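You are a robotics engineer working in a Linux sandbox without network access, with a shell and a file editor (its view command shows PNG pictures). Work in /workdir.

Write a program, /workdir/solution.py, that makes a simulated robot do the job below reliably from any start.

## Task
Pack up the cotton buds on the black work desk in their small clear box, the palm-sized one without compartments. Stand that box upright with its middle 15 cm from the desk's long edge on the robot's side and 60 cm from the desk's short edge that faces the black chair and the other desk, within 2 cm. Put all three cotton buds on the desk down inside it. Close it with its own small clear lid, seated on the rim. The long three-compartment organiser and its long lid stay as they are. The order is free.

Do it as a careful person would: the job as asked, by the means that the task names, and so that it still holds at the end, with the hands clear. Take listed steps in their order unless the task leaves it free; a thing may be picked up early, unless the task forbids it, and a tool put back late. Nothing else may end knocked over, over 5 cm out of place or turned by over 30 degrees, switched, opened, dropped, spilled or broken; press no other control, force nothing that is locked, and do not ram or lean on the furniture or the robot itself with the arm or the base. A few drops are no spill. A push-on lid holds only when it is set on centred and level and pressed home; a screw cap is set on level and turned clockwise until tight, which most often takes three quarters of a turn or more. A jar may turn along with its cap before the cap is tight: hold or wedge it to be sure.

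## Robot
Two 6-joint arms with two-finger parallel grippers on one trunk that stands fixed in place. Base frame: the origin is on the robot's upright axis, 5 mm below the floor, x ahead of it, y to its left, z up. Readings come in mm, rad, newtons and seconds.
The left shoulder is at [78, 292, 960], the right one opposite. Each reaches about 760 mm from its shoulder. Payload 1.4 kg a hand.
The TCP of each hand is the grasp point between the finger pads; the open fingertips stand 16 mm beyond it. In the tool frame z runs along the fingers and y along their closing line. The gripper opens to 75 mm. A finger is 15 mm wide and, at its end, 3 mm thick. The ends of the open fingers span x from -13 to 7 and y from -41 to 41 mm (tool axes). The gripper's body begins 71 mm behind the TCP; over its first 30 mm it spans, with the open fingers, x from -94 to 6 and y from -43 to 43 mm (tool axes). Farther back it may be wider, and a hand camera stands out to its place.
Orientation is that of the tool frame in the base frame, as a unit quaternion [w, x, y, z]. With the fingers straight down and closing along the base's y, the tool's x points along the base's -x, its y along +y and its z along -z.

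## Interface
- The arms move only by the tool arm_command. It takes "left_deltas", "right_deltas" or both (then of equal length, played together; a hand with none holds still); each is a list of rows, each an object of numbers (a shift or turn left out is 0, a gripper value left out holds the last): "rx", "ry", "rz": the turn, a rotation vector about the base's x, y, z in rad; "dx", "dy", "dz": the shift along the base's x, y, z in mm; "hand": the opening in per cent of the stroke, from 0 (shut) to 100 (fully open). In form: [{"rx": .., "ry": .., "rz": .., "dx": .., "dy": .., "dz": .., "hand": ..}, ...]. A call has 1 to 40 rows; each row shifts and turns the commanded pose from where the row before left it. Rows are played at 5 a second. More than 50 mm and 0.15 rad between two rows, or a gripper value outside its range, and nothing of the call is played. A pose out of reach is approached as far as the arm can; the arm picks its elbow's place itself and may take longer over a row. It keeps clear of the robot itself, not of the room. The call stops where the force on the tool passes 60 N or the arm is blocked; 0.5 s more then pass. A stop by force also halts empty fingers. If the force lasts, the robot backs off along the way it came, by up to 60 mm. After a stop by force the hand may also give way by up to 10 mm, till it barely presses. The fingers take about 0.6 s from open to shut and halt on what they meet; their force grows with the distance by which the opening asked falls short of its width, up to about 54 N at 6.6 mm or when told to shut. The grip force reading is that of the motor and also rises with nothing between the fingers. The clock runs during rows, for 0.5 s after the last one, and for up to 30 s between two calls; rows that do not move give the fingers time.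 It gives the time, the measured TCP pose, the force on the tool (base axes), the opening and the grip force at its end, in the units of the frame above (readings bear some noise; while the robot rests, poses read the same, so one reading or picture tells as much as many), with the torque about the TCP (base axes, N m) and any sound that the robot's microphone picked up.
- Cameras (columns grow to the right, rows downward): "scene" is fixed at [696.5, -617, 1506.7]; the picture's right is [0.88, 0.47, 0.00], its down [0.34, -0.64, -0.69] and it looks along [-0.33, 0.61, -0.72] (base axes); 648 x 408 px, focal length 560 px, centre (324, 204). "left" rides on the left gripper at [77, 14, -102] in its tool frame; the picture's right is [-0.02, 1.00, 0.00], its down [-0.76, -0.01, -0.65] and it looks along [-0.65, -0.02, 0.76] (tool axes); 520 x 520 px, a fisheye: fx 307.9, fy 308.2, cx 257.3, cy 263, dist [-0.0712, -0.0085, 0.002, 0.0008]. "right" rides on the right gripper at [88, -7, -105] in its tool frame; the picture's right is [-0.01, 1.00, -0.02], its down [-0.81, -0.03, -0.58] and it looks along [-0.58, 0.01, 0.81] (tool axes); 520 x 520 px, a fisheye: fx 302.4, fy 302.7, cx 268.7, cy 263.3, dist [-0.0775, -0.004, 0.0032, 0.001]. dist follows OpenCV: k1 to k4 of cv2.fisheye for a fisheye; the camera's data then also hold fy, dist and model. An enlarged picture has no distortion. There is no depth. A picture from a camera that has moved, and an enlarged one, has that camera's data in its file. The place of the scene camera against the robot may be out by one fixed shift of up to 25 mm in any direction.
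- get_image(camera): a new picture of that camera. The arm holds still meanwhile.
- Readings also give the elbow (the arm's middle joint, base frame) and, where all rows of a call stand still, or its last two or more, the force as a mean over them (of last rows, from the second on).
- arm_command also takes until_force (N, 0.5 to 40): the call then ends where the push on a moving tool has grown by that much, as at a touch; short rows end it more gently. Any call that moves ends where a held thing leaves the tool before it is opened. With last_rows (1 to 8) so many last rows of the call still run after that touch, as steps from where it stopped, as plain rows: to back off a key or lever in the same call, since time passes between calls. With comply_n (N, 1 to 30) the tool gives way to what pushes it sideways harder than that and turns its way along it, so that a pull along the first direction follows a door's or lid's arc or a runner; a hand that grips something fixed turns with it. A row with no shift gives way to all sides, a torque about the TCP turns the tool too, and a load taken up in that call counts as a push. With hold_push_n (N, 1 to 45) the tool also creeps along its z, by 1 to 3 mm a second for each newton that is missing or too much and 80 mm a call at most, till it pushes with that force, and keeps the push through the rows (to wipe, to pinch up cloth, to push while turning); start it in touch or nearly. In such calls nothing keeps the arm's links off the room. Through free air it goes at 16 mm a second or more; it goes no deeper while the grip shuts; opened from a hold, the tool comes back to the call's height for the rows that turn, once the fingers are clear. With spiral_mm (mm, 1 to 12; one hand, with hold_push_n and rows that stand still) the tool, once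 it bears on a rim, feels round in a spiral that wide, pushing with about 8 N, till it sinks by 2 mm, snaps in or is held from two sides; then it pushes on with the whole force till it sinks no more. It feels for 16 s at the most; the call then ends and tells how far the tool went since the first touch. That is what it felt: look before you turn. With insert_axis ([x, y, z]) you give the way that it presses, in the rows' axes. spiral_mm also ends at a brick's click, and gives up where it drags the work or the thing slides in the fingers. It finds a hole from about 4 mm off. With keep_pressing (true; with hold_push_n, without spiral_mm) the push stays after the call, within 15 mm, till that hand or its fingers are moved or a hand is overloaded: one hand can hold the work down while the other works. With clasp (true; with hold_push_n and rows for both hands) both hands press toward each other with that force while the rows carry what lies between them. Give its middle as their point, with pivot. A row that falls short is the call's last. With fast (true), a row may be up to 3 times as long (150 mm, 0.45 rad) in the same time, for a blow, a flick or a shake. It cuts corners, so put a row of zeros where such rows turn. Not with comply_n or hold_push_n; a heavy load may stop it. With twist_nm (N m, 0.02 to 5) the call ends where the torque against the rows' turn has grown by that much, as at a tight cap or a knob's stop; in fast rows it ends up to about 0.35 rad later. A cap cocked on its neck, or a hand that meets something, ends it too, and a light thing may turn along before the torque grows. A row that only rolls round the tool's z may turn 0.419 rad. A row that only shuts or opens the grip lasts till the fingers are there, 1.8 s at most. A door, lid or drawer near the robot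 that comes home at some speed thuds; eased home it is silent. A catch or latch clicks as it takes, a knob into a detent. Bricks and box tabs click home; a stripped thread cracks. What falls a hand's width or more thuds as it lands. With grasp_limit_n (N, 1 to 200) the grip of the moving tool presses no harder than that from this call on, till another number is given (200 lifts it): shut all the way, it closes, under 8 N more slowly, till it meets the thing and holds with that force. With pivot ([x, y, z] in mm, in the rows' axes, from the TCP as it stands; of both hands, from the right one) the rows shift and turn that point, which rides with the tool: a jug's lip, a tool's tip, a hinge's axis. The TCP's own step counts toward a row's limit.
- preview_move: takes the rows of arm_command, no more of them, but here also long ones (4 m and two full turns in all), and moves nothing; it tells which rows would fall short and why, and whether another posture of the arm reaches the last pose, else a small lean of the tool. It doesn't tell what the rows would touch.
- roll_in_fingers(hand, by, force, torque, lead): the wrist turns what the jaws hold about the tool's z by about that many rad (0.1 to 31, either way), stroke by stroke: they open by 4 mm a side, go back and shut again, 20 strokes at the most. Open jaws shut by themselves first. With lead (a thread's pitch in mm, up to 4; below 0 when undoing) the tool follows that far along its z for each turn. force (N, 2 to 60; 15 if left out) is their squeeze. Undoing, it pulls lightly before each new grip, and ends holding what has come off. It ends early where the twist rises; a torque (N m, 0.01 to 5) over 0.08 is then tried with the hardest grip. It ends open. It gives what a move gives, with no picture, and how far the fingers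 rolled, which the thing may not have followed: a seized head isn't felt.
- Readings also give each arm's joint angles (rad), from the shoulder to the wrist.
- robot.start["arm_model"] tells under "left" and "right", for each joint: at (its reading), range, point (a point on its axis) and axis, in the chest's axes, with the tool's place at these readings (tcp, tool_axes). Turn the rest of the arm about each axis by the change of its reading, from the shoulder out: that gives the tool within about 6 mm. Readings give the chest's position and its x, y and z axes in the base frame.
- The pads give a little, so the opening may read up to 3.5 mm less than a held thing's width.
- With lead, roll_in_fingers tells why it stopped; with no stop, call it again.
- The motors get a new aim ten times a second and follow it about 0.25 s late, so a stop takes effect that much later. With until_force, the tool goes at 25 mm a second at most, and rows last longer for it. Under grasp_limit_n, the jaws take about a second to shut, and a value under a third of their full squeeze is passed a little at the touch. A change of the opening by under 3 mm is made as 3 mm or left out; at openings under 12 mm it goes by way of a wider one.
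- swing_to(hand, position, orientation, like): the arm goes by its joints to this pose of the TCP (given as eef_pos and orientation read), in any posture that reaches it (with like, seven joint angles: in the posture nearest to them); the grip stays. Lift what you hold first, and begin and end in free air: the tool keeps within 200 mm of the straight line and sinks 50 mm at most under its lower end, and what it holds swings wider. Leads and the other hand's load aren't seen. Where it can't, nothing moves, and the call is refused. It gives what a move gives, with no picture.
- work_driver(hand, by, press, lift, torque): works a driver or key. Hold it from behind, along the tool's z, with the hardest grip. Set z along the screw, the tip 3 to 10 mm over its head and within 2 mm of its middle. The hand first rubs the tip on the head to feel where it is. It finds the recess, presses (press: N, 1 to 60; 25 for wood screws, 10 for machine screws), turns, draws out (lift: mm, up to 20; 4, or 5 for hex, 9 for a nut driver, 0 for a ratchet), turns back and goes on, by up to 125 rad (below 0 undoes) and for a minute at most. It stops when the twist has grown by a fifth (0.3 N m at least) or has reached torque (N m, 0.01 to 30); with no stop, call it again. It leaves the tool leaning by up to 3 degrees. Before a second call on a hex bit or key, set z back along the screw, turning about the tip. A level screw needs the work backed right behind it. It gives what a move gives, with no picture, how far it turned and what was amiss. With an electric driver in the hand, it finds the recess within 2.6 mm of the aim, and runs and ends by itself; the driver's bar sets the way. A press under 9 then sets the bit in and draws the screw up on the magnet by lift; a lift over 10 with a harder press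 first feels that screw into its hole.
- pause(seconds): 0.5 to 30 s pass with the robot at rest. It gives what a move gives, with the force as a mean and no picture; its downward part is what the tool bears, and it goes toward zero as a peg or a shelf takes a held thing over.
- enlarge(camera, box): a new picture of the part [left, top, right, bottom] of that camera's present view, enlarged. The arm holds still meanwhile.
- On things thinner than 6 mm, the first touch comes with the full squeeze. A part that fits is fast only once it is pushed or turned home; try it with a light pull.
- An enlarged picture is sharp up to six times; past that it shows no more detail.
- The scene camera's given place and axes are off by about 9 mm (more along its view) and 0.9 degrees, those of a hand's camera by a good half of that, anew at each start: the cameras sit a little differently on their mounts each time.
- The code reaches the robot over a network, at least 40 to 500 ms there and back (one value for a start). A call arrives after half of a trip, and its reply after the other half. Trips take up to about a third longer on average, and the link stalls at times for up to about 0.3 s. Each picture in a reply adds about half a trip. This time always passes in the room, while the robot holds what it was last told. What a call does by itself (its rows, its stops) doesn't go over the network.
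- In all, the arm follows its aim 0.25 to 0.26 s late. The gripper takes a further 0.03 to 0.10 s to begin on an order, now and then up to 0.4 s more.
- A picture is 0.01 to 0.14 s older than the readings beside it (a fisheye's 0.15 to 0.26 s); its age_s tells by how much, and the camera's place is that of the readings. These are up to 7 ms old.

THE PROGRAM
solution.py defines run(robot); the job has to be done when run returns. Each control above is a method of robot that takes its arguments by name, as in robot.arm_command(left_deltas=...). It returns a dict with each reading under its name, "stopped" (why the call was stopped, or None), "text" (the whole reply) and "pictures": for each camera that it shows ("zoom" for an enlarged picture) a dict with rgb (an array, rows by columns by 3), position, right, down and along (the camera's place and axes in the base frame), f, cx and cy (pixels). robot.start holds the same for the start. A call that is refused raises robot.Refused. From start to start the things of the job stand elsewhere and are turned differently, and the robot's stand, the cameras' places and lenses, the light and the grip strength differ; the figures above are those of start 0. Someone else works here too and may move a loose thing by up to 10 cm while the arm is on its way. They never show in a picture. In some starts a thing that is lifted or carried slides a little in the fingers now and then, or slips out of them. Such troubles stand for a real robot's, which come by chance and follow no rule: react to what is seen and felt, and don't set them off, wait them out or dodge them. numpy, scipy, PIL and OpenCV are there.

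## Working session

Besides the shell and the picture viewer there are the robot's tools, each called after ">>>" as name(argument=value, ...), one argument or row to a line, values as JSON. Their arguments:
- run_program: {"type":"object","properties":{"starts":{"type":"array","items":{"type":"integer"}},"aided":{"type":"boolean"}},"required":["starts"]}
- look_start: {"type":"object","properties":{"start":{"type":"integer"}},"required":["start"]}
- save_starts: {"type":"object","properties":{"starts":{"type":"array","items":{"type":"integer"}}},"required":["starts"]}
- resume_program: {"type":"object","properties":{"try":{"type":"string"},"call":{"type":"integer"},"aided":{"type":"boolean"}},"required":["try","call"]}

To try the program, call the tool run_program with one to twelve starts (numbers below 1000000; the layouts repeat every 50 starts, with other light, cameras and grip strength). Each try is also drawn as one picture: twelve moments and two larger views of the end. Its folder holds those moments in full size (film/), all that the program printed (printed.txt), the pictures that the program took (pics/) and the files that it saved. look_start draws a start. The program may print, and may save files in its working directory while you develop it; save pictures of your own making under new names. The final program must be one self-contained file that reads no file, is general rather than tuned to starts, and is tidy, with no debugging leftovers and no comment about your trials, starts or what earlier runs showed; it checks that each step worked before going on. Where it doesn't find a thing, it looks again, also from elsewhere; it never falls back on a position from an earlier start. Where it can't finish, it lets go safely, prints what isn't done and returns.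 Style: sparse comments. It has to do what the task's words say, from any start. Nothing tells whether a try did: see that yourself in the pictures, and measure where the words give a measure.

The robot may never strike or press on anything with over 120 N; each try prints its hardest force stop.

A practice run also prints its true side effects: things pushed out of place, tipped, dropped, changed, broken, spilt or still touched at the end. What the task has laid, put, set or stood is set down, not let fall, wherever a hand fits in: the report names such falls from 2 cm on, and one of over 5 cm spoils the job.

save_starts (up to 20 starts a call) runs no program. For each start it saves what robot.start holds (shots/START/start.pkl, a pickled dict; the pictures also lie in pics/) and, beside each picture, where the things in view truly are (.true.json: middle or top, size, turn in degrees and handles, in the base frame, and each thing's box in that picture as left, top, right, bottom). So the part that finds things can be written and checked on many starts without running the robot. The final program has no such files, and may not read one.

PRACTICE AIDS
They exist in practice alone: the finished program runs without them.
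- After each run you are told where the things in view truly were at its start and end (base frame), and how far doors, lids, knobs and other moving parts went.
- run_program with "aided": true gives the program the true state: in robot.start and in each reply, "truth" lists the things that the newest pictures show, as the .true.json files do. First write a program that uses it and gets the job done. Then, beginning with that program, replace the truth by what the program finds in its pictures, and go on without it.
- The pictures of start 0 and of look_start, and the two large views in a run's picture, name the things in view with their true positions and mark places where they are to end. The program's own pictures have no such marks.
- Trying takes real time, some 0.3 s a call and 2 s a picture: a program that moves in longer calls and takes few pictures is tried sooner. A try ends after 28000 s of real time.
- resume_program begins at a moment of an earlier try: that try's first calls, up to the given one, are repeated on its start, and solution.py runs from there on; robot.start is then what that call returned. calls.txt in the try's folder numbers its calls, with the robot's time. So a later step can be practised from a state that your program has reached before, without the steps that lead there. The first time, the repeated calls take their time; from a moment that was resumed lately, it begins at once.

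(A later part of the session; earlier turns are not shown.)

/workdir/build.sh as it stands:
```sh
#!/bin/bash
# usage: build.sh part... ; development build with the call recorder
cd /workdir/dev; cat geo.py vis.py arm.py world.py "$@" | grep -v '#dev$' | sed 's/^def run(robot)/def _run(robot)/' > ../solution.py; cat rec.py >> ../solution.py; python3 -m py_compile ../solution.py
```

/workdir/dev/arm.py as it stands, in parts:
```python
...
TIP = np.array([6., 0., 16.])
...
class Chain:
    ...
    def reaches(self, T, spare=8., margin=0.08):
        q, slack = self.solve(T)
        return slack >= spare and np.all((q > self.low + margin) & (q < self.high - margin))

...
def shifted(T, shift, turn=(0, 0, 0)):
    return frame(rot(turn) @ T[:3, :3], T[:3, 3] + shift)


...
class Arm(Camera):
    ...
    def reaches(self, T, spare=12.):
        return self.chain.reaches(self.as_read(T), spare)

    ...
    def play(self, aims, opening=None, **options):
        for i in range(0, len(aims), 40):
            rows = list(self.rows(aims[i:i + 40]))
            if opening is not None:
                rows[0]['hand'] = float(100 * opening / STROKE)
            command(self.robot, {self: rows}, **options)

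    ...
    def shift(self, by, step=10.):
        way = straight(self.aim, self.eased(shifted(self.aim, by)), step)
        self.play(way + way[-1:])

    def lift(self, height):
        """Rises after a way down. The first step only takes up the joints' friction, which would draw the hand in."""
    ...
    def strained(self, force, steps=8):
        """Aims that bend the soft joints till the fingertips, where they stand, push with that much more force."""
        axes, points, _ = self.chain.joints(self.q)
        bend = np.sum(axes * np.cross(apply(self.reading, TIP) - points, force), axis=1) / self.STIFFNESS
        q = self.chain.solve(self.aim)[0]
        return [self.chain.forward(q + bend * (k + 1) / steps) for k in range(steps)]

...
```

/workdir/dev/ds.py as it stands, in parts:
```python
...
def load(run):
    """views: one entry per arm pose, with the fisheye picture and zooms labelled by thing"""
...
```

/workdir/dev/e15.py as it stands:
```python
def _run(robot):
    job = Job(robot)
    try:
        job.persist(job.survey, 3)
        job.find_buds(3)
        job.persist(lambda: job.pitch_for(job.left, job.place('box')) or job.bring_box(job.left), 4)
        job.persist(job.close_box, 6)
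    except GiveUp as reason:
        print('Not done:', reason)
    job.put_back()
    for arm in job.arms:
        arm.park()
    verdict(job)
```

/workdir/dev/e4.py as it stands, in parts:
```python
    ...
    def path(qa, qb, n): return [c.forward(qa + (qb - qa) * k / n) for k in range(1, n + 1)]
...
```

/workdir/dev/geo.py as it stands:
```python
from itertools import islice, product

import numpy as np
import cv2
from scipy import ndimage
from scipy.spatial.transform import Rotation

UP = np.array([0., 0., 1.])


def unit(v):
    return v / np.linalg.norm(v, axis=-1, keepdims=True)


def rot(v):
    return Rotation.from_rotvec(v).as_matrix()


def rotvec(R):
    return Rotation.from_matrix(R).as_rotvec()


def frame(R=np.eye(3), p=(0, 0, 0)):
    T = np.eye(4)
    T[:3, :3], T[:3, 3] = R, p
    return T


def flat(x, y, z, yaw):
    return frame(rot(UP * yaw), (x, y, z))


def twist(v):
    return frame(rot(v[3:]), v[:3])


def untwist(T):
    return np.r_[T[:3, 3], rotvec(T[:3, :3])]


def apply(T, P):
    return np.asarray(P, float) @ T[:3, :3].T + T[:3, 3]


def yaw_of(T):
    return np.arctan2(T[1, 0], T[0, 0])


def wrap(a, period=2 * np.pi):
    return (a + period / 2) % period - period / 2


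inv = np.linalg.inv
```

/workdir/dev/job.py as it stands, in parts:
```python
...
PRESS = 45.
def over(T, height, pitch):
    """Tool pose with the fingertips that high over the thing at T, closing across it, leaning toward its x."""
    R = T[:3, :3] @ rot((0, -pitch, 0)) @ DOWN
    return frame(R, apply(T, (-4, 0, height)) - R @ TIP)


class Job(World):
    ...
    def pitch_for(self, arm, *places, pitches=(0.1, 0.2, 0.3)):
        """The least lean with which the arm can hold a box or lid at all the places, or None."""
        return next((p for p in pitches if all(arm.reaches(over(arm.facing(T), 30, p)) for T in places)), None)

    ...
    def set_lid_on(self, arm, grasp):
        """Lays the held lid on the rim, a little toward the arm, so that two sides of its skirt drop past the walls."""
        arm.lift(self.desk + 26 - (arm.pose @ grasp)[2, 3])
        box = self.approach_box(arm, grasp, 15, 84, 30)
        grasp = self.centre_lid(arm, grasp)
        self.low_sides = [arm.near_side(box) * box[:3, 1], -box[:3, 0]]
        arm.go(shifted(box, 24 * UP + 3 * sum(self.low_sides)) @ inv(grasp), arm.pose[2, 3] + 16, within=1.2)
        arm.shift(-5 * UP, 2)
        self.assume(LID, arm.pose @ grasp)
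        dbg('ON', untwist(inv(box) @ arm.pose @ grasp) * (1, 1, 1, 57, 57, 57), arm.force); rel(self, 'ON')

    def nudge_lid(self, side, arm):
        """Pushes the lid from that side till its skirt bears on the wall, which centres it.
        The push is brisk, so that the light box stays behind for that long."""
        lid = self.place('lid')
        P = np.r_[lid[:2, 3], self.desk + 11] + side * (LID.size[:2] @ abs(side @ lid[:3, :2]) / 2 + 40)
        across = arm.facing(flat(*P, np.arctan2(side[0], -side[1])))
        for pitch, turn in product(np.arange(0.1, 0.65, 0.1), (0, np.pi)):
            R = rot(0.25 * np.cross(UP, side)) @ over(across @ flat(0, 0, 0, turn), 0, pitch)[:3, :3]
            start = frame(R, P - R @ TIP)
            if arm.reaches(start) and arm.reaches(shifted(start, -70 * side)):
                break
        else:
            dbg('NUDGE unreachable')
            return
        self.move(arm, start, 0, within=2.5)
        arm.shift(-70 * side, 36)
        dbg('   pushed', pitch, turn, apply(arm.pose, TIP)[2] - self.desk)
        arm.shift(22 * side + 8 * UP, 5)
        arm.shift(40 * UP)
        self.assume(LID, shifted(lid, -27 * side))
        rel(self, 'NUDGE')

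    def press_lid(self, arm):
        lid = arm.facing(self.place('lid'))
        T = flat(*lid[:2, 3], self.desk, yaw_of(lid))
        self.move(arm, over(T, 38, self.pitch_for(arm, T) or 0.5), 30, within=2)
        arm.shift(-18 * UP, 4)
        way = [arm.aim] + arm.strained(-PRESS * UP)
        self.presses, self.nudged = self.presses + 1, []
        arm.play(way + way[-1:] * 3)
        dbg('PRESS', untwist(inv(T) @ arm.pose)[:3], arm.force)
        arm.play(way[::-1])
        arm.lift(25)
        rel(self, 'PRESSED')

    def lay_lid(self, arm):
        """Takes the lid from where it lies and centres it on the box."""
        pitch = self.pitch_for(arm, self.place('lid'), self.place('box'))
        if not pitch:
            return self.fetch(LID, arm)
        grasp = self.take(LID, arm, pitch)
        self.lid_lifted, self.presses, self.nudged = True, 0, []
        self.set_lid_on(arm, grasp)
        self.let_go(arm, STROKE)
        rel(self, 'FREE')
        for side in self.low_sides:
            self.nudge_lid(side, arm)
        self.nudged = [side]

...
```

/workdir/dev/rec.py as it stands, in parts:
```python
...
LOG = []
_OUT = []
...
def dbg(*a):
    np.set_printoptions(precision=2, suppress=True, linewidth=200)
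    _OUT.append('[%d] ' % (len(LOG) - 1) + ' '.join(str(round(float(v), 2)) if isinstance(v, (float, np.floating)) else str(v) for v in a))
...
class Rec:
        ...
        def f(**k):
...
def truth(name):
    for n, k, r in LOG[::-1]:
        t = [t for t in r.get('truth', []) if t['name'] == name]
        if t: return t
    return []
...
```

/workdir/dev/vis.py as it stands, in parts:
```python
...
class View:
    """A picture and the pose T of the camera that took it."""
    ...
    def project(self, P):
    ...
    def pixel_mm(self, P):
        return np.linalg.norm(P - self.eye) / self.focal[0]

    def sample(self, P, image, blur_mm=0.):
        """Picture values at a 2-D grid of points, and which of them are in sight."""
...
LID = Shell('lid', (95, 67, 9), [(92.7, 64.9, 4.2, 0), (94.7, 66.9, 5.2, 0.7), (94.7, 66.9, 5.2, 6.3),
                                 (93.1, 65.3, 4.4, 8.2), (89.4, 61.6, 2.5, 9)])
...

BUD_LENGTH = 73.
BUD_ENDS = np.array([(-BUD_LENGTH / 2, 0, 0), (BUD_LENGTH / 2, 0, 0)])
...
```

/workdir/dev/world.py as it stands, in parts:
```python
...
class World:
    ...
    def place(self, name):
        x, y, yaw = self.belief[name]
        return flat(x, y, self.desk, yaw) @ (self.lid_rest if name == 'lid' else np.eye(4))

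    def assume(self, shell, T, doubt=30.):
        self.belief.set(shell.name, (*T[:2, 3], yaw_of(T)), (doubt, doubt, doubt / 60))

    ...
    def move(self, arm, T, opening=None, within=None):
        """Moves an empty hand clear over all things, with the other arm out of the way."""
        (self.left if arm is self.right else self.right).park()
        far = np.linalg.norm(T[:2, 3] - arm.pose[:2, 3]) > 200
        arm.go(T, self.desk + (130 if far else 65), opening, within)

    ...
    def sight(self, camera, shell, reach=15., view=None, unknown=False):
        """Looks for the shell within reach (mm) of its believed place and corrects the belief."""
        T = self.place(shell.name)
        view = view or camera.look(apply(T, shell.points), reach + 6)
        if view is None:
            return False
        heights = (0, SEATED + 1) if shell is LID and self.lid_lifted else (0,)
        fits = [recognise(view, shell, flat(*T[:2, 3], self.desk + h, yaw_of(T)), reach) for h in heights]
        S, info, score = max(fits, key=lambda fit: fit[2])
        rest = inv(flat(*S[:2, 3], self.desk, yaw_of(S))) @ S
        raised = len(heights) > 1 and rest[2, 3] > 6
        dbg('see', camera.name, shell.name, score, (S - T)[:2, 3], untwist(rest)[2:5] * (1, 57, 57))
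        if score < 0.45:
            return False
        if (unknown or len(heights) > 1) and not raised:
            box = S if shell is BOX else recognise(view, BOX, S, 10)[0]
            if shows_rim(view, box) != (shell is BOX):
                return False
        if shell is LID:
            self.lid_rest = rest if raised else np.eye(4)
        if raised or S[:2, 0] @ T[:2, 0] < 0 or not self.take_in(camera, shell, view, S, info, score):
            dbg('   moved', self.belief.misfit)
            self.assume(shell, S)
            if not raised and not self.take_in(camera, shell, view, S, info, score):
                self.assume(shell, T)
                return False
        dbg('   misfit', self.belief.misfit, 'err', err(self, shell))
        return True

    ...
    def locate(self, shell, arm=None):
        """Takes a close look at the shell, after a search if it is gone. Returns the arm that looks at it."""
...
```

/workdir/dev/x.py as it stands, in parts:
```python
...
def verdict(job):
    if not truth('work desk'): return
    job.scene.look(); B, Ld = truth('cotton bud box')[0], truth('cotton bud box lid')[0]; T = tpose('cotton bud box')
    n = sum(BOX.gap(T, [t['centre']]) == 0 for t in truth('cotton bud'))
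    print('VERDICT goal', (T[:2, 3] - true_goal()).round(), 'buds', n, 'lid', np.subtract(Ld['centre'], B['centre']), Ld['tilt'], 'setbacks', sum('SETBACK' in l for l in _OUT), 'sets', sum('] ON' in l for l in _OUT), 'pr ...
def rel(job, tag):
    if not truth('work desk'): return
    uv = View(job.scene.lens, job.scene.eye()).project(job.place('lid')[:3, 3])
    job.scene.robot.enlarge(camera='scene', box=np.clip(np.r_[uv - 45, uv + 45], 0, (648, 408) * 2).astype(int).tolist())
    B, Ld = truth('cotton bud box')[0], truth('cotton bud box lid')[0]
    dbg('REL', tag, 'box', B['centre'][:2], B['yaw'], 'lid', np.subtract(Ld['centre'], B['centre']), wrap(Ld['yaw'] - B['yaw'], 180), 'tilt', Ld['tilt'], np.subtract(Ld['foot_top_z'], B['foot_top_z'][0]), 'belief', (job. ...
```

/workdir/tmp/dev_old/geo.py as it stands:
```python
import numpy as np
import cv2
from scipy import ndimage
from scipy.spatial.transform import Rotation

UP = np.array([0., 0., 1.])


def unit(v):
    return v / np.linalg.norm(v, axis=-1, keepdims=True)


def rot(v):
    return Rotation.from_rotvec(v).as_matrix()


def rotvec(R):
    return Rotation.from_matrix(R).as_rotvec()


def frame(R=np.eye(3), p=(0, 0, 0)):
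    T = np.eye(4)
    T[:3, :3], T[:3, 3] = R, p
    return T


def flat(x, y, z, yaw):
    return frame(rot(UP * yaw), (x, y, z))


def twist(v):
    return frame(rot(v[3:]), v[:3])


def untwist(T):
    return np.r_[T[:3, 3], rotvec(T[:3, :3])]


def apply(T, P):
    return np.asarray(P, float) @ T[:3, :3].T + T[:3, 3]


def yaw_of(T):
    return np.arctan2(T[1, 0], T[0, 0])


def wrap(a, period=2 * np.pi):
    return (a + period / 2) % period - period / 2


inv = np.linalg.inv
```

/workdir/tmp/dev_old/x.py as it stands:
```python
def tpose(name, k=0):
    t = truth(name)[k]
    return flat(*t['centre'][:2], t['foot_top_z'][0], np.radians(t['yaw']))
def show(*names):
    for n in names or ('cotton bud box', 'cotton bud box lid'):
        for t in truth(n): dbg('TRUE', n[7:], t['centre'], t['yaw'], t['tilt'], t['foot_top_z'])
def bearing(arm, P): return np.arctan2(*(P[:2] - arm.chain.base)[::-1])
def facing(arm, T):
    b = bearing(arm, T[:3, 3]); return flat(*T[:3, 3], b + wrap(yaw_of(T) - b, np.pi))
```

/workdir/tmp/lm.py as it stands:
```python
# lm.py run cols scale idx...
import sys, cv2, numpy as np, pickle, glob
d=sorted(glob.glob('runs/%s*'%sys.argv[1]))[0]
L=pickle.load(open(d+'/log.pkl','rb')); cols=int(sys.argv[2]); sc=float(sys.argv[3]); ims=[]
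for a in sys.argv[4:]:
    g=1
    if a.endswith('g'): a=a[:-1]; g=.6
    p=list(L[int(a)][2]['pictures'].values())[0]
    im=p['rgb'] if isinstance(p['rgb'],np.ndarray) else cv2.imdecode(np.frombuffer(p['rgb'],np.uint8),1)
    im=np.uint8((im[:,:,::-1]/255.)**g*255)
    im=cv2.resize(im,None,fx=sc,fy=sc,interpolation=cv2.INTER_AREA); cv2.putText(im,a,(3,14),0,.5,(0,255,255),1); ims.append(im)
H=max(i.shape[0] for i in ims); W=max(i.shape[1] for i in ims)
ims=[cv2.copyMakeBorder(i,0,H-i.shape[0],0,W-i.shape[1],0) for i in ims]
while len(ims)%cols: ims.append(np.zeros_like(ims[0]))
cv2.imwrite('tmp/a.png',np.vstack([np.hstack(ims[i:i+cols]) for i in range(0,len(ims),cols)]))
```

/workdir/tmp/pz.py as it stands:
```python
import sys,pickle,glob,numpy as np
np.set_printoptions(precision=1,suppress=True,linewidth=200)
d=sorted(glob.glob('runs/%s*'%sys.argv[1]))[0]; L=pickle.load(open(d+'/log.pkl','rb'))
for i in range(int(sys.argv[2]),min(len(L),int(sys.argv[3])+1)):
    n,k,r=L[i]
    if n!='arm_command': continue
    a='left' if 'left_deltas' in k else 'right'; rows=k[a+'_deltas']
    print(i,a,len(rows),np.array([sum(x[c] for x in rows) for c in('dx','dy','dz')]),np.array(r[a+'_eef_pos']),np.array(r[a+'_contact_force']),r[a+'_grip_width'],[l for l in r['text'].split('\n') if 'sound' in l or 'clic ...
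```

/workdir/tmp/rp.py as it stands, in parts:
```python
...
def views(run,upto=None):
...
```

View /workdir/tmp/a.png

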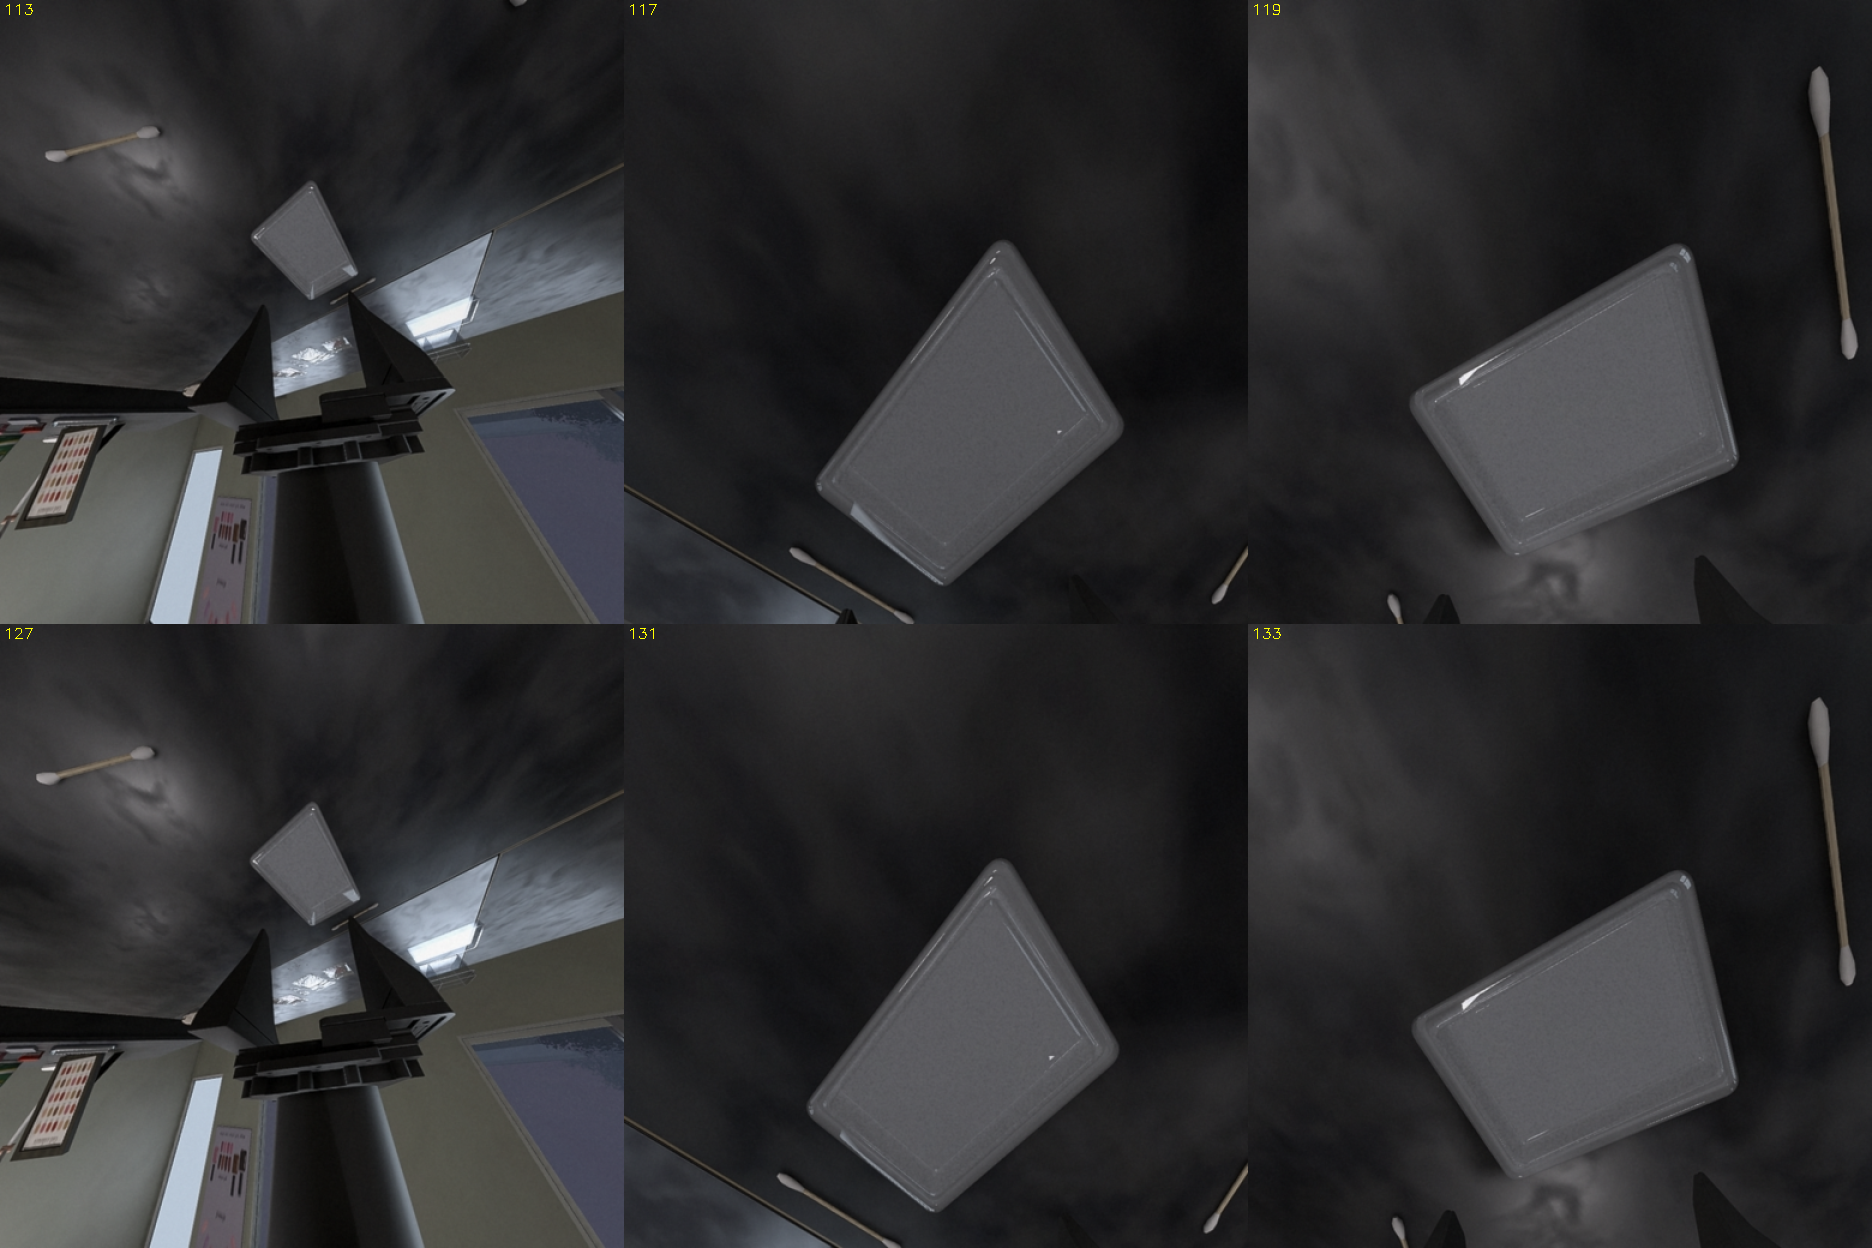

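```bash
cd /workdir && cat > tmp/fine.py <<'EOF'
import sys,pickle,glob,numpy as np
sys.path.insert(0,'dev')
from vis import *
from scipy.optimize import least_squares
np.set_printoptions(precision=2,suppress=True,linewidth=200)
d=sorted(glob.glob('runs/%s*'%sys.argv[1]))[0]; L=pickle.load(open(d+'/log.pkl','rb')); V=pickle.load(open(d+'/views.pkl','rb'))
for i in map(int,sys.argv[2:]):
    r=L[i][2]; v=View(r['pictures']['zoom'],V[i])
    for t in r['truth']:
        if 'cotton bud box' in t['name']:
            T=flat(*t['centre'],np.radians(t['yaw'])); C=np.array(list(product((-.5,.5),repeat=3)))*t['size']
            uv=v.project(apply(T,C))
            print(i,t,uv.min(0),uv.max(0))
EOF
python3 tmp/fine.py 031_start1 115 117 119
```

```text
115 {'name': 'cotton bud box', 'centre': [491.0, 59.0, 768.0], 'size': [88.0, 60.0, 20.0], 'yaw': -1.0, 'tilt': 0, 'foot_top_z': [758.0, 778.0]} [156.62 184.12] [411.39 476.4 ]
115 {'name': 'cotton bud box lid', 'centre': [491.0, 59.0, 780.0], 'size': [95.0, 67.0, 9.0], 'yaw': -2.0, 'tilt': 3, 'foot_top_z': [773.0, 787.0]} [137.34 170.33] [424.49 492.21]
117 {'name': 'cotton bud box', 'centre': [491.0, 59.0, 768.0], 'size': [88.0, 60.0, 20.0], 'yaw': -1.0, 'tilt': 0, 'foot_top_z': [758.0, 778.0]} [172.04 214.75] [409.29 479.47]
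117 {'name': 'cotton bud box lid', 'centre': [491.0, 59.0, 780.0], 'size': [95.0, 67.0, 9.0], 'yaw': -2.0, 'tilt': 3, 'foot_top_z': [773.0, 787.0]} [155.84 191.85] [425.62 493.51]
119 {'name': 'cotton bud box', 'centre': [491.0, 59.0, 768.0], 'size': [88.0, 60.0, 20.0], 'yaw': -1.0, 'tilt': 0, 'foot_top_z': [758.0, 778.0]} [133.64 191.25] [400.99 452.57]
119 {'name': 'cotton bud box lid', 'centre': [491.0, 59.0, 780.0], 'size': [95.0, 67.0, 9.0], 'yaw': -2.0, 'tilt': 3, 'foot_top_z': [773.0, 787.0]} [113.97 170.94] [415.46 467.57]
```

```bash
cd /workdir && cat > dev/e20.py <<'EOF'
class Done(BaseException): pass
def press_at(self, arm, x, y, F, lat=0., opening=30):
    lid = arm.facing(self.place('lid'))
    T = flat(*lid[:2, 3], self.desk, yaw_of(lid))
    self.move(arm, over(T @ flat(x, y, 0, 0), 38, self.pitch_for(arm, T) or 0.5), opening, within=2)
    arm.shift(-18 * UP, 4)
    rel(self, 'touch'); print(_OUT[-1].split('belief')[0])
    way = [arm.aim] + arm.strained(-F * UP + lat * T[:3, 0])
    for part in (way[:3], way[3:6], way[6:]):
        arm.play(part + part[-1:] * 3)
        rel(self, 'P'); print(_OUT[-1].split('belief')[0], apply(inv(T) @ arm.pose, TIP).round(), arm.force.round())
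    arm.play(way[::-1])
    arm.lift(25)
def press_lid(self, arm):
    press_at(self, arm, 36, 0, 40)
    raise Done
Job.press_lid = press_lid
_run0 = _run
def _run(robot):
    try: _run0(robot)
    except Done: pass
EOF
echo "031_start1 119" > resume.txt; ./build.sh x.py job.py e15.py e20.py
```

```text
(no output)
```

>>> resume_program(
  try="031_start1",
  call=119,
  aided=true,
)

```text
start 1: the program ran to its end; ended at 448 s after 39 calls; force stops 0; side effects: none; picture: runs/032_start1/film.png
truly, at the start (base frame, mm): cotton bud box middle [401.0, -124.0, 768.0], turned -3.0 degrees; work desk top [652.0, 47.0, 758.0], turned -91.0 degrees; cotton bud middle [428.0, 196.0, 760.0], turned -139.0 degrees; cotton bud middle [357.0, -3.0, 760.0], turned 64.0 degrees; cotton bud middle [586.0, 70.0, 760.0], turned 91.0 degrees; cotton bud box lid middle [582.0, -150.0, 763.0], turned 29.0 degrees; nail sticker sheet middle [658.0, -317.0, 759.0], its own corners [[635.0, -363.0, 758.0], [696.0, -352.0, 758.0], [681.0, -271.0, 758.0], [620.0, -283.0, 758.0]], 100% lying open; practice tile middle [559.0, 397.0, 763.0], turned -18.0 degrees
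truly, at the end (base frame, mm): cotton bud box middle [491.0, 59.0, 768.0], turned -1.0 degrees; work desk top [652.0, 47.0, 758.0], turned -91.0 degrees; cotton bud middle [428.0, 196.0, 760.0], turned -139.0 degrees; cotton bud middle [357.0, -3.0, 760.0], turned 64.0 degrees; cotton bud middle [586.0, 70.0, 760.0], turned 91.0 degrees; cotton bud box lid middle [491.0, 59.0, 780.0], turned -2.0 degrees; practice tile middle [559.0, 397.0, 763.0], turned -18.0 degrees; sixty second key middle [616.0, 502.0, 848.0], slid to -0.0 (shut 0.0, open 2.0); thirty second key middle [617.0, 586.0, 848.0], slid to -0.0 (shut 0.0, open 2.0); nail lamp middle [651.0, 544.0, 803.0], turned -91.0 degrees
truly, parts that move: sixty second key slides from 0 (shut) to 2 (open) mm: -0 at the start, -0 to -0 on the way, -0 at the end; thirty second key slides from 0 (shut) to 2 (open) mm: -0 at the start, -0 to -0 on the way, -0 at the end
Not done: a pose was out of reach
VERDICT goal [45. 15.] buds 0 lid [ 0.  0. 12.] 3 setbacks 5 sets 1 presses 0
```

```bash
cd /workdir && cat > dev/stop.py <<'EOF'
class Done(BaseException): pass
_run0 = _run
def _run(robot):
    try: _run0(robot)
    except Done: pass
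def once(f):
    def g(*a):
        try: f(*a)
        except Setback as e: print('SETBACK', e)
        raise Done
    return g
def say(job, tag, *a):
    rel(job, tag); print(_OUT[-1].split('belief')[0].replace('. ', ' ').replace('.0', ''), *a)
EOF
cat > dev/e20.py <<'EOF'
def press_at(self, arm, x, y, F, lat=0., opening=30):
    lid = arm.facing(self.place('lid'))
    T = flat(*lid[:2, 3], self.desk, yaw_of(lid))
    S = T @ flat(x, y, 0, 0)
    self.move(arm, over(S, 38, self.pitch_for(arm, S) or 0.5), opening, within=2)
    arm.shift(-18 * UP, 4)
    say(self, 'touch')
    way = [arm.aim] + arm.strained(-F * UP + lat * T[:3, 0])
    for part in (way[:3], way[3:6], way[6:]):
        arm.play(part + part[-1:] * 3)
        say(self, 'P', apply(inv(T) @ arm.pose, TIP).round(), arm.force.round())
    arm.play(way[::-1])
    arm.lift(25)
@once
def press_lid(self, arm):
    press_at(self, arm, 36, 0, 40)
Job.press_lid = press_lid
EOF
./build.sh x.py job.py e15.py stop.py e20.py
```

```text
(no output)
```

>>> resume_program(
  try="031_start1",
  call=119,
  aided=true,
)

```text
start 1: the program ran to its end; ended at 355 s after 12 calls; force stops 0; side effects: none; picture: runs/033_start1/film.png
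truly, at the start (base frame, mm): cotton bud box middle [401.0, -124.0, 768.0], turned -3.0 degrees; work desk top [652.0, 47.0, 758.0], turned -91.0 degrees; cotton bud middle [428.0, 196.0, 760.0], turned -139.0 degrees; cotton bud middle [357.0, -3.0, 760.0], turned 64.0 degrees; cotton bud middle [586.0, 70.0, 760.0], turned 91.0 degrees; cotton bud box lid middle [582.0, -150.0, 763.0], turned 29.0 degrees; nail sticker sheet middle [658.0, -317.0, 759.0], its own corners [[635.0, -363.0, 758.0], [696.0, -352.0, 758.0], [681.0, -271.0, 758.0], [620.0, -283.0, 758.0]], 100% lying open; practice tile middle [559.0, 397.0, 763.0], turned -18.0 degrees
truly, at the end (base frame, mm): cotton bud box middle [493.0, 58.0, 768.0], turned -1.0 degrees; work desk top [652.0, 47.0, 758.0], turned -91.0 degrees; cotton bud middle [428.0, 196.0, 760.0], turned -139.0 degrees; cotton bud middle [357.0, -3.0, 760.0], turned 64.0 degrees; cotton bud middle [586.0, 70.0, 760.0], turned 91.0 degrees; cotton bud box lid middle [492.0, 59.0, 780.0], turned -2.0 degrees; pink bead pouch middle [731.0, -30.0, 761.0]; silver stud pouch middle [737.0, -105.0, 761.0]; clear box lid middle [800.0, 141.0, 764.0], turned -89.0 degrees; empty film wrapper middle [757.0, -164.0, 761.0], its own corners [[719.0, -150.0, 763.0], [719.0, -172.0, 758.0], [794.0, -178.0, 763.0], [796.0, -156.0, 759.0]], 87% lying open; practice tile middle [559.0, 397.0, 763.0], turned -18.0 degrees; black bead pouch middle [747.0, -255.0, 765.0]; pearl bead pouch middle [789.0, -228.0, 761.0]; nail sticker sheet middle [658.0, -317.0, 759.0], its own corners [[635.0, -363.0, 758.0], [696.0, -352.0, 758.0], [681.0, -271.0, 758.0], [620.0, -283.0, 758.0]], 100% lying open; clear organiser box middle [922.0, 120.0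, 786.0], turned -96.0 degrees
[123] REL touch box [492, 59] -1 lid [ 0  0 12.] -1 tilt 3 [15 29.] 
[125] REL P box [493, 59] -1 lid [-1  0 12.] -1 tilt 3 [15 29.]  [34. -1. 27.] [ 0. -1. 13.]
[127] REL P box [493, 59] -1 lid [-1  0 12.] -1 tilt 3 [15 29.]  [31. -0. 21.] [-3.  2. 26.]
[129] REL P box [493, 59] -1 lid [-1 -1 12.] -1 tilt 3 [15 29.]  [27.  1. 11.] [-6.  3. 39.]
```

```bash
cd /workdir && cat > dev/e21.py <<'EOF'
def nudge2(self, side, arm, runup=55, steps=(45, 45)):
    lid = self.place('lid')
    P = np.r_[lid[:2, 3], self.desk + 11] + side * (LID.size[:2] @ abs(side @ lid[:3, :2]) / 2 + runup)
    across = arm.facing(flat(*P, np.arctan2(side[0], -side[1])))
    for pitch, turn in product(np.arange(0.1, 0.65, 0.1), (0, np.pi)):
        R = rot(0.25 * np.cross(UP, side)) @ over(across @ flat(0, 0, 0, turn), 0, pitch)[:3, :3]
        start = frame(R, P - R @ TIP)
        if arm.reaches(start) and arm.reaches(shifted(start, -sum(steps) * side)):
            break
    self.move(arm, start, 0, within=2.5)
    way = [shifted(arm.aim, -side * s) for s in np.cumsum(steps)]
    arm.play(way + way[-1:], fast=True)
    print(pitch, apply(arm.pose, TIP)[2] - self.desk, LOG[-1][2]['t'] - LOG[-2][2]['t'])
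    arm.shift(22 * side + 8 * UP, 5)
    arm.shift(40 * UP)
    self.assume(LID, shifted(lid, -(sum(steps) - runup) * side))
    self.locate(LID)
    say(self, 'NUDGE')
_n0 = Job.nudge_lid
@once
def trial(self, side, arm):
    nudge2(self, side, arm, 70, (55, 55))
    Job.press_lid(self, arm)
    self.locate(LID)
    say(self, 'PRESSED')
Job.nudge_lid = lambda self, side, arm: (_n0 if len(LOG) <= int(open('/workdir/resume.txt').read().split()[1]) else trial)(self, side, arm)
EOF
echo "031_start1 105" > resume.txt; ./build.sh x.py job.py e15.py stop.py e21.py
```

```text
(no output)
```

>>> resume_program(
  try="031_start1",
  call=105,
  aided=true,
)

```text
start 1: the program ran to its end; ended at 338 s after 12 calls; force stops 0; side effects: bud box lid is still touched; picture: runs/034_start1/film.png
truly, at the start (base frame, mm): cotton bud box middle [401.0, -124.0, 768.0], turned -3.0 degrees; work desk top [652.0, 47.0, 758.0], turned -91.0 degrees; cotton bud middle [428.0, 196.0, 760.0], turned -139.0 degrees; cotton bud middle [357.0, -3.0, 760.0], turned 64.0 degrees; cotton bud middle [586.0, 70.0, 760.0], turned 91.0 degrees; cotton bud box lid middle [582.0, -150.0, 763.0], turned 29.0 degrees; nail sticker sheet middle [658.0, -317.0, 759.0], its own corners [[635.0, -363.0, 758.0], [696.0, -352.0, 758.0], [681.0, -271.0, 758.0], [620.0, -283.0, 758.0]], 100% lying open; practice tile middle [559.0, 397.0, 763.0], turned -18.0 degrees
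truly, at the end (base frame, mm): cotton bud box middle [506.0, 60.0, 768.0], turned -1.0 degrees; work desk top [652.0, 47.0, 758.0], turned -91.0 degrees; cotton bud middle [428.0, 196.0, 760.0], turned -139.0 degrees; cotton bud middle [357.0, -3.0, 760.0], turned 64.0 degrees; cotton bud middle [586.0, 70.0, 760.0], turned 91.0 degrees; cotton bud box lid middle [506.0, 60.0, 778.0], turned -2.0 degrees; pink bead pouch middle [731.0, -30.0, 761.0]; silver stud pouch middle [737.0, -105.0, 761.0]; clear box lid middle [800.0, 141.0, 764.0], turned -89.0 degrees; practice tile middle [559.0, 397.0, 763.0], turned -18.0 degrees; empty film wrapper middle [757.0, -164.0, 761.0], its own corners [[719.0, -150.0, 763.0], [719.0, -172.0, 758.0], [794.0, -178.0, 763.0], [796.0, -156.0, 759.0]], 87% lying open; sixty second key middle [616.0, 502.0, 848.0], slid to -0.0 (shut 0.0, open 2.0); thirty second key middle [617.0, 586.0, 848.0], slid to -0.0 (shut 0.0, open 2.0); black bead pouch middle [747.0, -255.0, 765.0]; pearl bead pouch middle [789.0, -228.0, 761.0]; nail sticker sheet middle [658.0, -317.0, 759.0], its own corners [[635.0, -363.0, 758.0], [696.0, -352.0, 758.0], [681.0, -271.0, 758.0], [620.0, -283.0, 758.0]], 100% lying open
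truly, parts that move: sixty second key slides from 0 (shut) to 2 (open) mm: -0 at the start, -0 to -0 on the way, -0 at the end; thirty second key slides from 0 (shut) to 2 (open) mm: -0 at the start, -0 to -0 on the way, -0 at the end
0.1 10.907895350127092 1.1999999999999886
[113] REL NUDGE box [503, 57] -2 lid [ 0  1 12.] 0 tilt 3 [15 29.] 
SETBACK stopped in row 12 (right hand): the arm was blocked (hand on something outside); the commanded pose is now the measured one
```

```bash
cd /workdir && awk -F'[][]' '$2>=64 && $2<=104' runs/031_start4/dbg.txt | grep -v "\] go " | sed 's/  */ /g' | cut -c1-140
```

```text
[65] see right lid 0.69 [-0.28 0.23] [ 0.2 0.79 -0.82]
[65] misfit 1.47 err [ 0.99 2.25 -1.81 0.22]
[68] see left box 0.75 [-1.21 0.01] [-0.17 0.07 0.56]
[68] misfit 1.83 err [ 3.38 -0.96 -1.81 3.2 ]
[68] DRAG right 0.2 1.4 [ 572.46 -109.82] [ 488.23 -129.34]
[74] miss [-26.55 -6.86 7.71] [ 6.7 3. -0.2]
[75] miss [-2.95 -0.16 8.11] [6.2 2.8 0.9]
[76] miss [-0.35 0.14 8.01] [7.7 2. 1.6]
[79] lift 25 [ 0.48 -0.41 25.1 ] [ 0.58 1.61 -0.17]
[79] TRUE bud box [492.0, 14.0, 758.0] -4.0 0 [748.0, 768.0]
[79] TRUE bud box lid [632.0, -46.0, 752.0] 150.0 0 [748.0, 757.0]
[81] see right lid 0.0 [0. 0.] [0. 0. 0.]
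[83] see right lid 0.0 [0. 0.] [0. 0. 0.]
[85] see right lid 0.0 [0. 0.] [0. 0. 0.]
[87] cand right lid 0.97 [497.5 20. ] 177.0
[90] see left lid 0.68 [ 3.98 -7.41] [-1.87 -1.99 3.01]
[90] rim 0.24
[92] see left lid 0.55 [ 4.63 -3.89] [ 1.37 -1.55 -2.03]
[92] rim 0.23
[94] see left lid 0.7 [-3.7 -4.41] [-1.37 0.31 0.98]
[94] rim 0.22
[94] cand right lid 0.65 [ 657.5 -357.5] 90.0
[97] see right lid 0.47 [ 8.03 13.34] [-1.42 0.69 0.45]
[97] rim 0.03
[97] misfit 0.62 err [ 33.59 -298.31 -1.78 -52.78]
[99] see right lid 0.45 [-4.39 0.83] [ 0.7 -1.48 -0.3 ]
[99] misfit 1.56 err [ 30.92 -297.85 -1.75 -52.27]
[102] see left box 0.77 [-0.17 -0.15] [-0.15 0.1 0.25]
[102] misfit 0.4 err [ 3.49 -1.18 -1.72 3.19]
[102] DRAG right 0.4 1.4 [ 645.04 -341.73] [ 495.95 -324.04]
```

```bash
cd /workdir && python3 tmp/pz.py 031_start4 69 79; python3 tmp/lm.py 031_start4 3 1 65 81 83 87 97 99
```

```text
69 left 29 [-219.1  442.7  152.9] [281.6 448.1 983.2] [2.1 0.9 1.4] 75.0 []
70 right 26 [ 292.6  346.3 -206.1] [ 570.1 -102.3  789.2] [-3.8 -0.5  1.1] 0.0 []
71 right 15 [-0.4 -3.9 -7. ] [ 571.2 -107.8  783.5] [-1.3  1.5  1.6] 0.0 []
72 right 15 [-1.5  1.6 -1.3] [ 569.5 -105.3  781.8] [-4.9 -2.   1.3] 0.0 []
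73 right 10 [  0.   0. -24.] [ 569.6 -105.2  765. ] [-3.9 -1.3  2.9] 0.0 []
74 right 11 [-83.2 -20.5  -0.1] [ 512.8 -118.9  764. ] [ 6.7  3.  -0.2] 0.0 []
75 right 8 [-26.5  -6.9   0. ] [ 489.2 -125.6  763.6] [6.2 2.8 0.9] 0.0 []
76 right 2 [-2.9 -0.2  0. ] [ 486.6 -125.9  763.7] [7.7 2.  1.6] 0.0 []
77 right 2 [-0.3  0.1  0. ] [ 486.6 -125.9  763.7] [6.  1.8 0.7] 0.0 []
78 right 7 [30.2  6.7  0. ] [ 486.3 -128.4  764. ] [-6.4 -1.5  6.2] 0.0 []
79 right 6 [ 5.6  2.3 46.3] [ 486.9 -128.6  789.1] [-1.  -0.3 -3.5] 0.0 []
```

View /workdir/tmp/a.png

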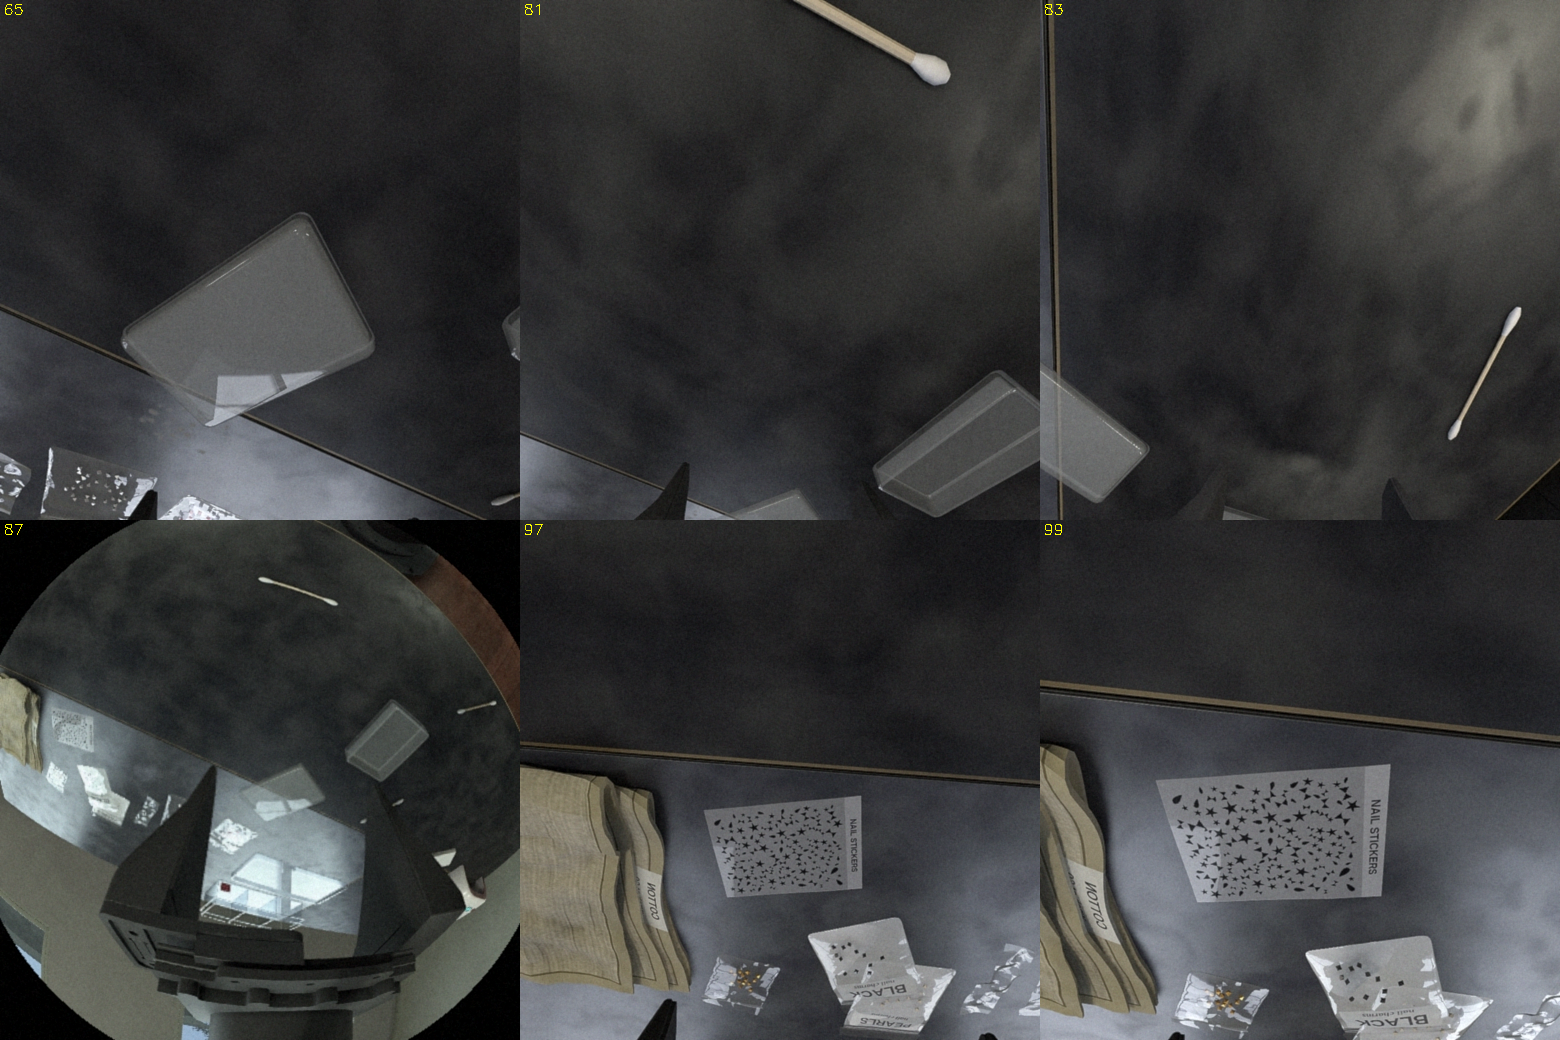

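```bash
cd /workdir && cat > tmp/rough.py <<'EOF'
import sys,pickle,glob,numpy as np,collections
sys.path.insert(0,'dev')
from vis import *
np.set_printoptions(precision=3,suppress=True,linewidth=200)
def rough(view,T):
    grey, seen = view.sample(apply(T, np.dstack(np.meshgrid(np.arange(-32, 32, .5), np.arange(-20, 20, .5), 0.))), view.grey, 0.5)
    level = np.log(grey + 15)
    specks = cv2.morphologyEx(level, cv2.MORPH_BLACKHAT, np.ones((11, 11)))
    tiles = specks.reshape(5,16,8,16).max(axis=(1,3))
    return np.percentile(tiles,[25,50]), seen.all()
out=collections.defaultdict(list)
for d in sorted(glob.glob('runs/020*')+glob.glob('runs/023*')+glob.glob('runs/031*')+glob.glob('runs/016*')):
    try: L=pickle.load(open(d+'/log.pkl','rb')); V=pickle.load(open(d+'/views.pkl','rb'))
    except Exception: continue
    for i in V:
        if L[i][1]['camera']=='scene': continue
        r=L[i][2]; v=View(r['pictures']['zoom'],V[i])
        if np.linalg.norm(V[i][:3,3])<300: continue
        for t in r.get('truth',[]):
            if 'centre' not in t or t['name']=='cotton bud': continue
            c=np.array(t['centre'])
            if np.linalg.norm(c-v.eye)>360 or v.pixel_mm(c)>1.2: continue
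            T=flat(*c,np.radians(t.get('yaw',90)))
            q,ok=rough(v,T)
            n=t['name']
            if n=='cotton bud box lid':
                b=[u for u in r['truth'] if u['name']=='cotton bud box']
                if b and np.linalg.norm(np.subtract(b[0]['centre'],c))<20: n+=' on'
            if ok: out[n].append(q)
for n,q in out.items():
    q=np.array(q); print(n,len(q),np.percentile(q[:,0],[0,10,50,90,100]),np.percentile(q[:,1],[0,10,50,90,100]))
EOF
python3 tmp/rough.py
```

```text
cotton bud box 485 [0.012 0.02  0.032 0.053 0.285] [0.015 0.023 0.039 0.066 0.422]
cotton bud box lid 124 [0.009 0.014 0.03  0.047 0.066] [0.01  0.02  0.037 0.07  0.135]
practice tile 1 [0.015 0.015 0.015 0.015 0.015] [0.018 0.018 0.018 0.018 0.018]
cotton bud box lid on 91 [0.015 0.024 0.029 0.036 0.046] [0.018 0.029 0.035 0.049 0.1  ]
pink bead pouch 6 [0.024 0.064 0.122 0.235 0.303] [0.034 0.109 0.229 0.35  0.361]
silver stud pouch 2 [0.006 0.037 0.163 0.289 0.32 ] [0.055 0.095 0.253 0.411 0.45 ]
empty film wrapper 2 [0.029 0.029 0.033 0.036 0.037] [0.066 0.067 0.068 0.069 0.07 ]
nail sticker sheet 49 [0.166 0.372 0.552 0.813 0.865] [0.412 0.554 0.764 1.019 1.069]
black bead pouch 4 [0.086 0.086 0.114 0.168 0.179] [0.242 0.244 0.277 0.367 0.393]
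gold stud pouch 4 [0.065 0.066 0.089 0.118 0.122] [0.093 0.098 0.144 0.226 0.245]
pearl bead pouch 1 [0.11 0.11 0.11 0.11 0.11] [0.158 0.158 0.158 0.158 0.158]
```

```bash
cd /workdir && python3 - <<'EOF'
s=open('dev/job.py').read()
a=s.index('    def nudge_lid'); b=s.index('    def lay_lid')
s=s[:a]+'''    def nudge_lid(self, side, arm):
        """Pushes the lid from that side till its skirt bears on the wall, which centres it.
        The push is brisk, so that the light box stays behind for that long."""
        lid = self.place('lid')
        P = np.r_[lid[:2, 3], self.desk + 11] + side * (LID.size[:2] @ abs(side @ lid[:3, :2]) / 2 + 70)
        across = arm.facing(flat(*P, np.arctan2(side[0], -side[1])))
        for pitch, turn in product(np.arange(0.1, 0.65, 0.1), (0, np.pi)):
            R = rot(0.25 * np.cross(UP, side)) @ over(across @ flat(0, 0, 0, turn), 0, pitch)[:3, :3]
            start = frame(R, P - R @ TIP)
            if arm.reaches(start) and arm.reaches(shifted(start, -110 * side)):
                break
        else:
            dbg('NUDGE unreachable')
            return
        self.move(arm, start, 0, within=2.5)
        self.assume(LID, shifted(lid, -42 * side))
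        arm.play([shifted(arm.aim, -way * side) for way in (55, 110, 110)], fast=True)
        dbg('   pushed', pitch, turn, apply(arm.pose, TIP)[2] - self.desk)
        arm.shift(22 * side + 8 * UP, 5)
        arm.shift(40 * UP)
        rel(self, 'NUDGE')

    def press_lid(self, arm):
        lid = arm.facing(self.place('lid'))
        T = flat(*lid[:2, 3], self.desk, yaw_of(lid))
        self.move(arm, over(T, 38, self.pitch_for(arm, T) or 0.5), 30, within=2)
        arm.shift(-18 * UP, 4)
        way = [arm.aim] + arm.strained(-PRESS * UP)
        self.presses, self.nudged = self.presses + 1, []
        with suppress(Setback):
            arm.play(way + way[-1:] * 2 + way[::-1])
        dbg('PRESS', untwist(inv(T) @ arm.pose)[:3], arm.force)
        arm.lift(25)
        rel(self, 'PRESSED')

'''+s[b:]
s=s.replace("24 * UP + 3 * sum","24 * UP + 3.5 * sum")
open('dev/job.py','w').write(s)
s=open('dev/geo.py').read()
s="from contextlib import suppress\n"+s
open('dev/geo.py','w').write(s)
s=open('dev/vis.py').read()
s=s.replace('''BUD_LENGTH = 73.''','''def is_speckled(view, T):
    """Whether dark specks cover the flat thing at T, as on a printed sheet or a filled pouch."""
    grey, _ = view.sample(apply(T, np.dstack(np.meshgrid(np.arange(-32, 32, .5), np.arange(-20, 20, .5), 0.))), view.grey, 0.5)
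    specks = cv2.morphologyEx(np.log(grey + 15), cv2.MORPH_BLACKHAT, np.ones((11, 11)))
    return np.median(specks.reshape(5, 16, 8, 16).max(axis=(1, 3))) > 0.2


BUD_LENGTH = 73.''')
open('dev/vis.py','w').write(s)
s=open('dev/world.py').read()
s=s.replace("        if score < 0.45:\n","        if score < 0.45 or shell is LID and is_speckled(view, S):\n")
open('dev/world.py','w').write(s)
s=open('dev/x.py').read()
s=s.replace("""    B, Ld = truth('cotton bud box')[0], truth('cotton bud box lid')[0]
    dbg('REL'""","""    for c in ('left', 'right'):
        if sum('cotton bud box' in t['name'] for t in LOG[-1][2]['truth']) < 2: job.scene.robot.get_image(camera=c)
    B, Ld = truth('cotton bud box')[0], truth('cotton bud box lid')[0]
    dbg('REL'""")
open('dev/x.py','w').write(s)
EOF
python3 -c "
import json
for t in json.load(open('shots/1/pics/000_scene.true.json')):
    print(t['name'],t.get('size'),end='; ')
"; ./build.sh x.py job.py
```

```text
Traceback (most recent call last):
  File "<string>", line 4, in <module>
    print(t['name'],t.get('size'),end='; ')
          ~^^^^^^^^
TypeError: string indices must be integers, not 'str'
```

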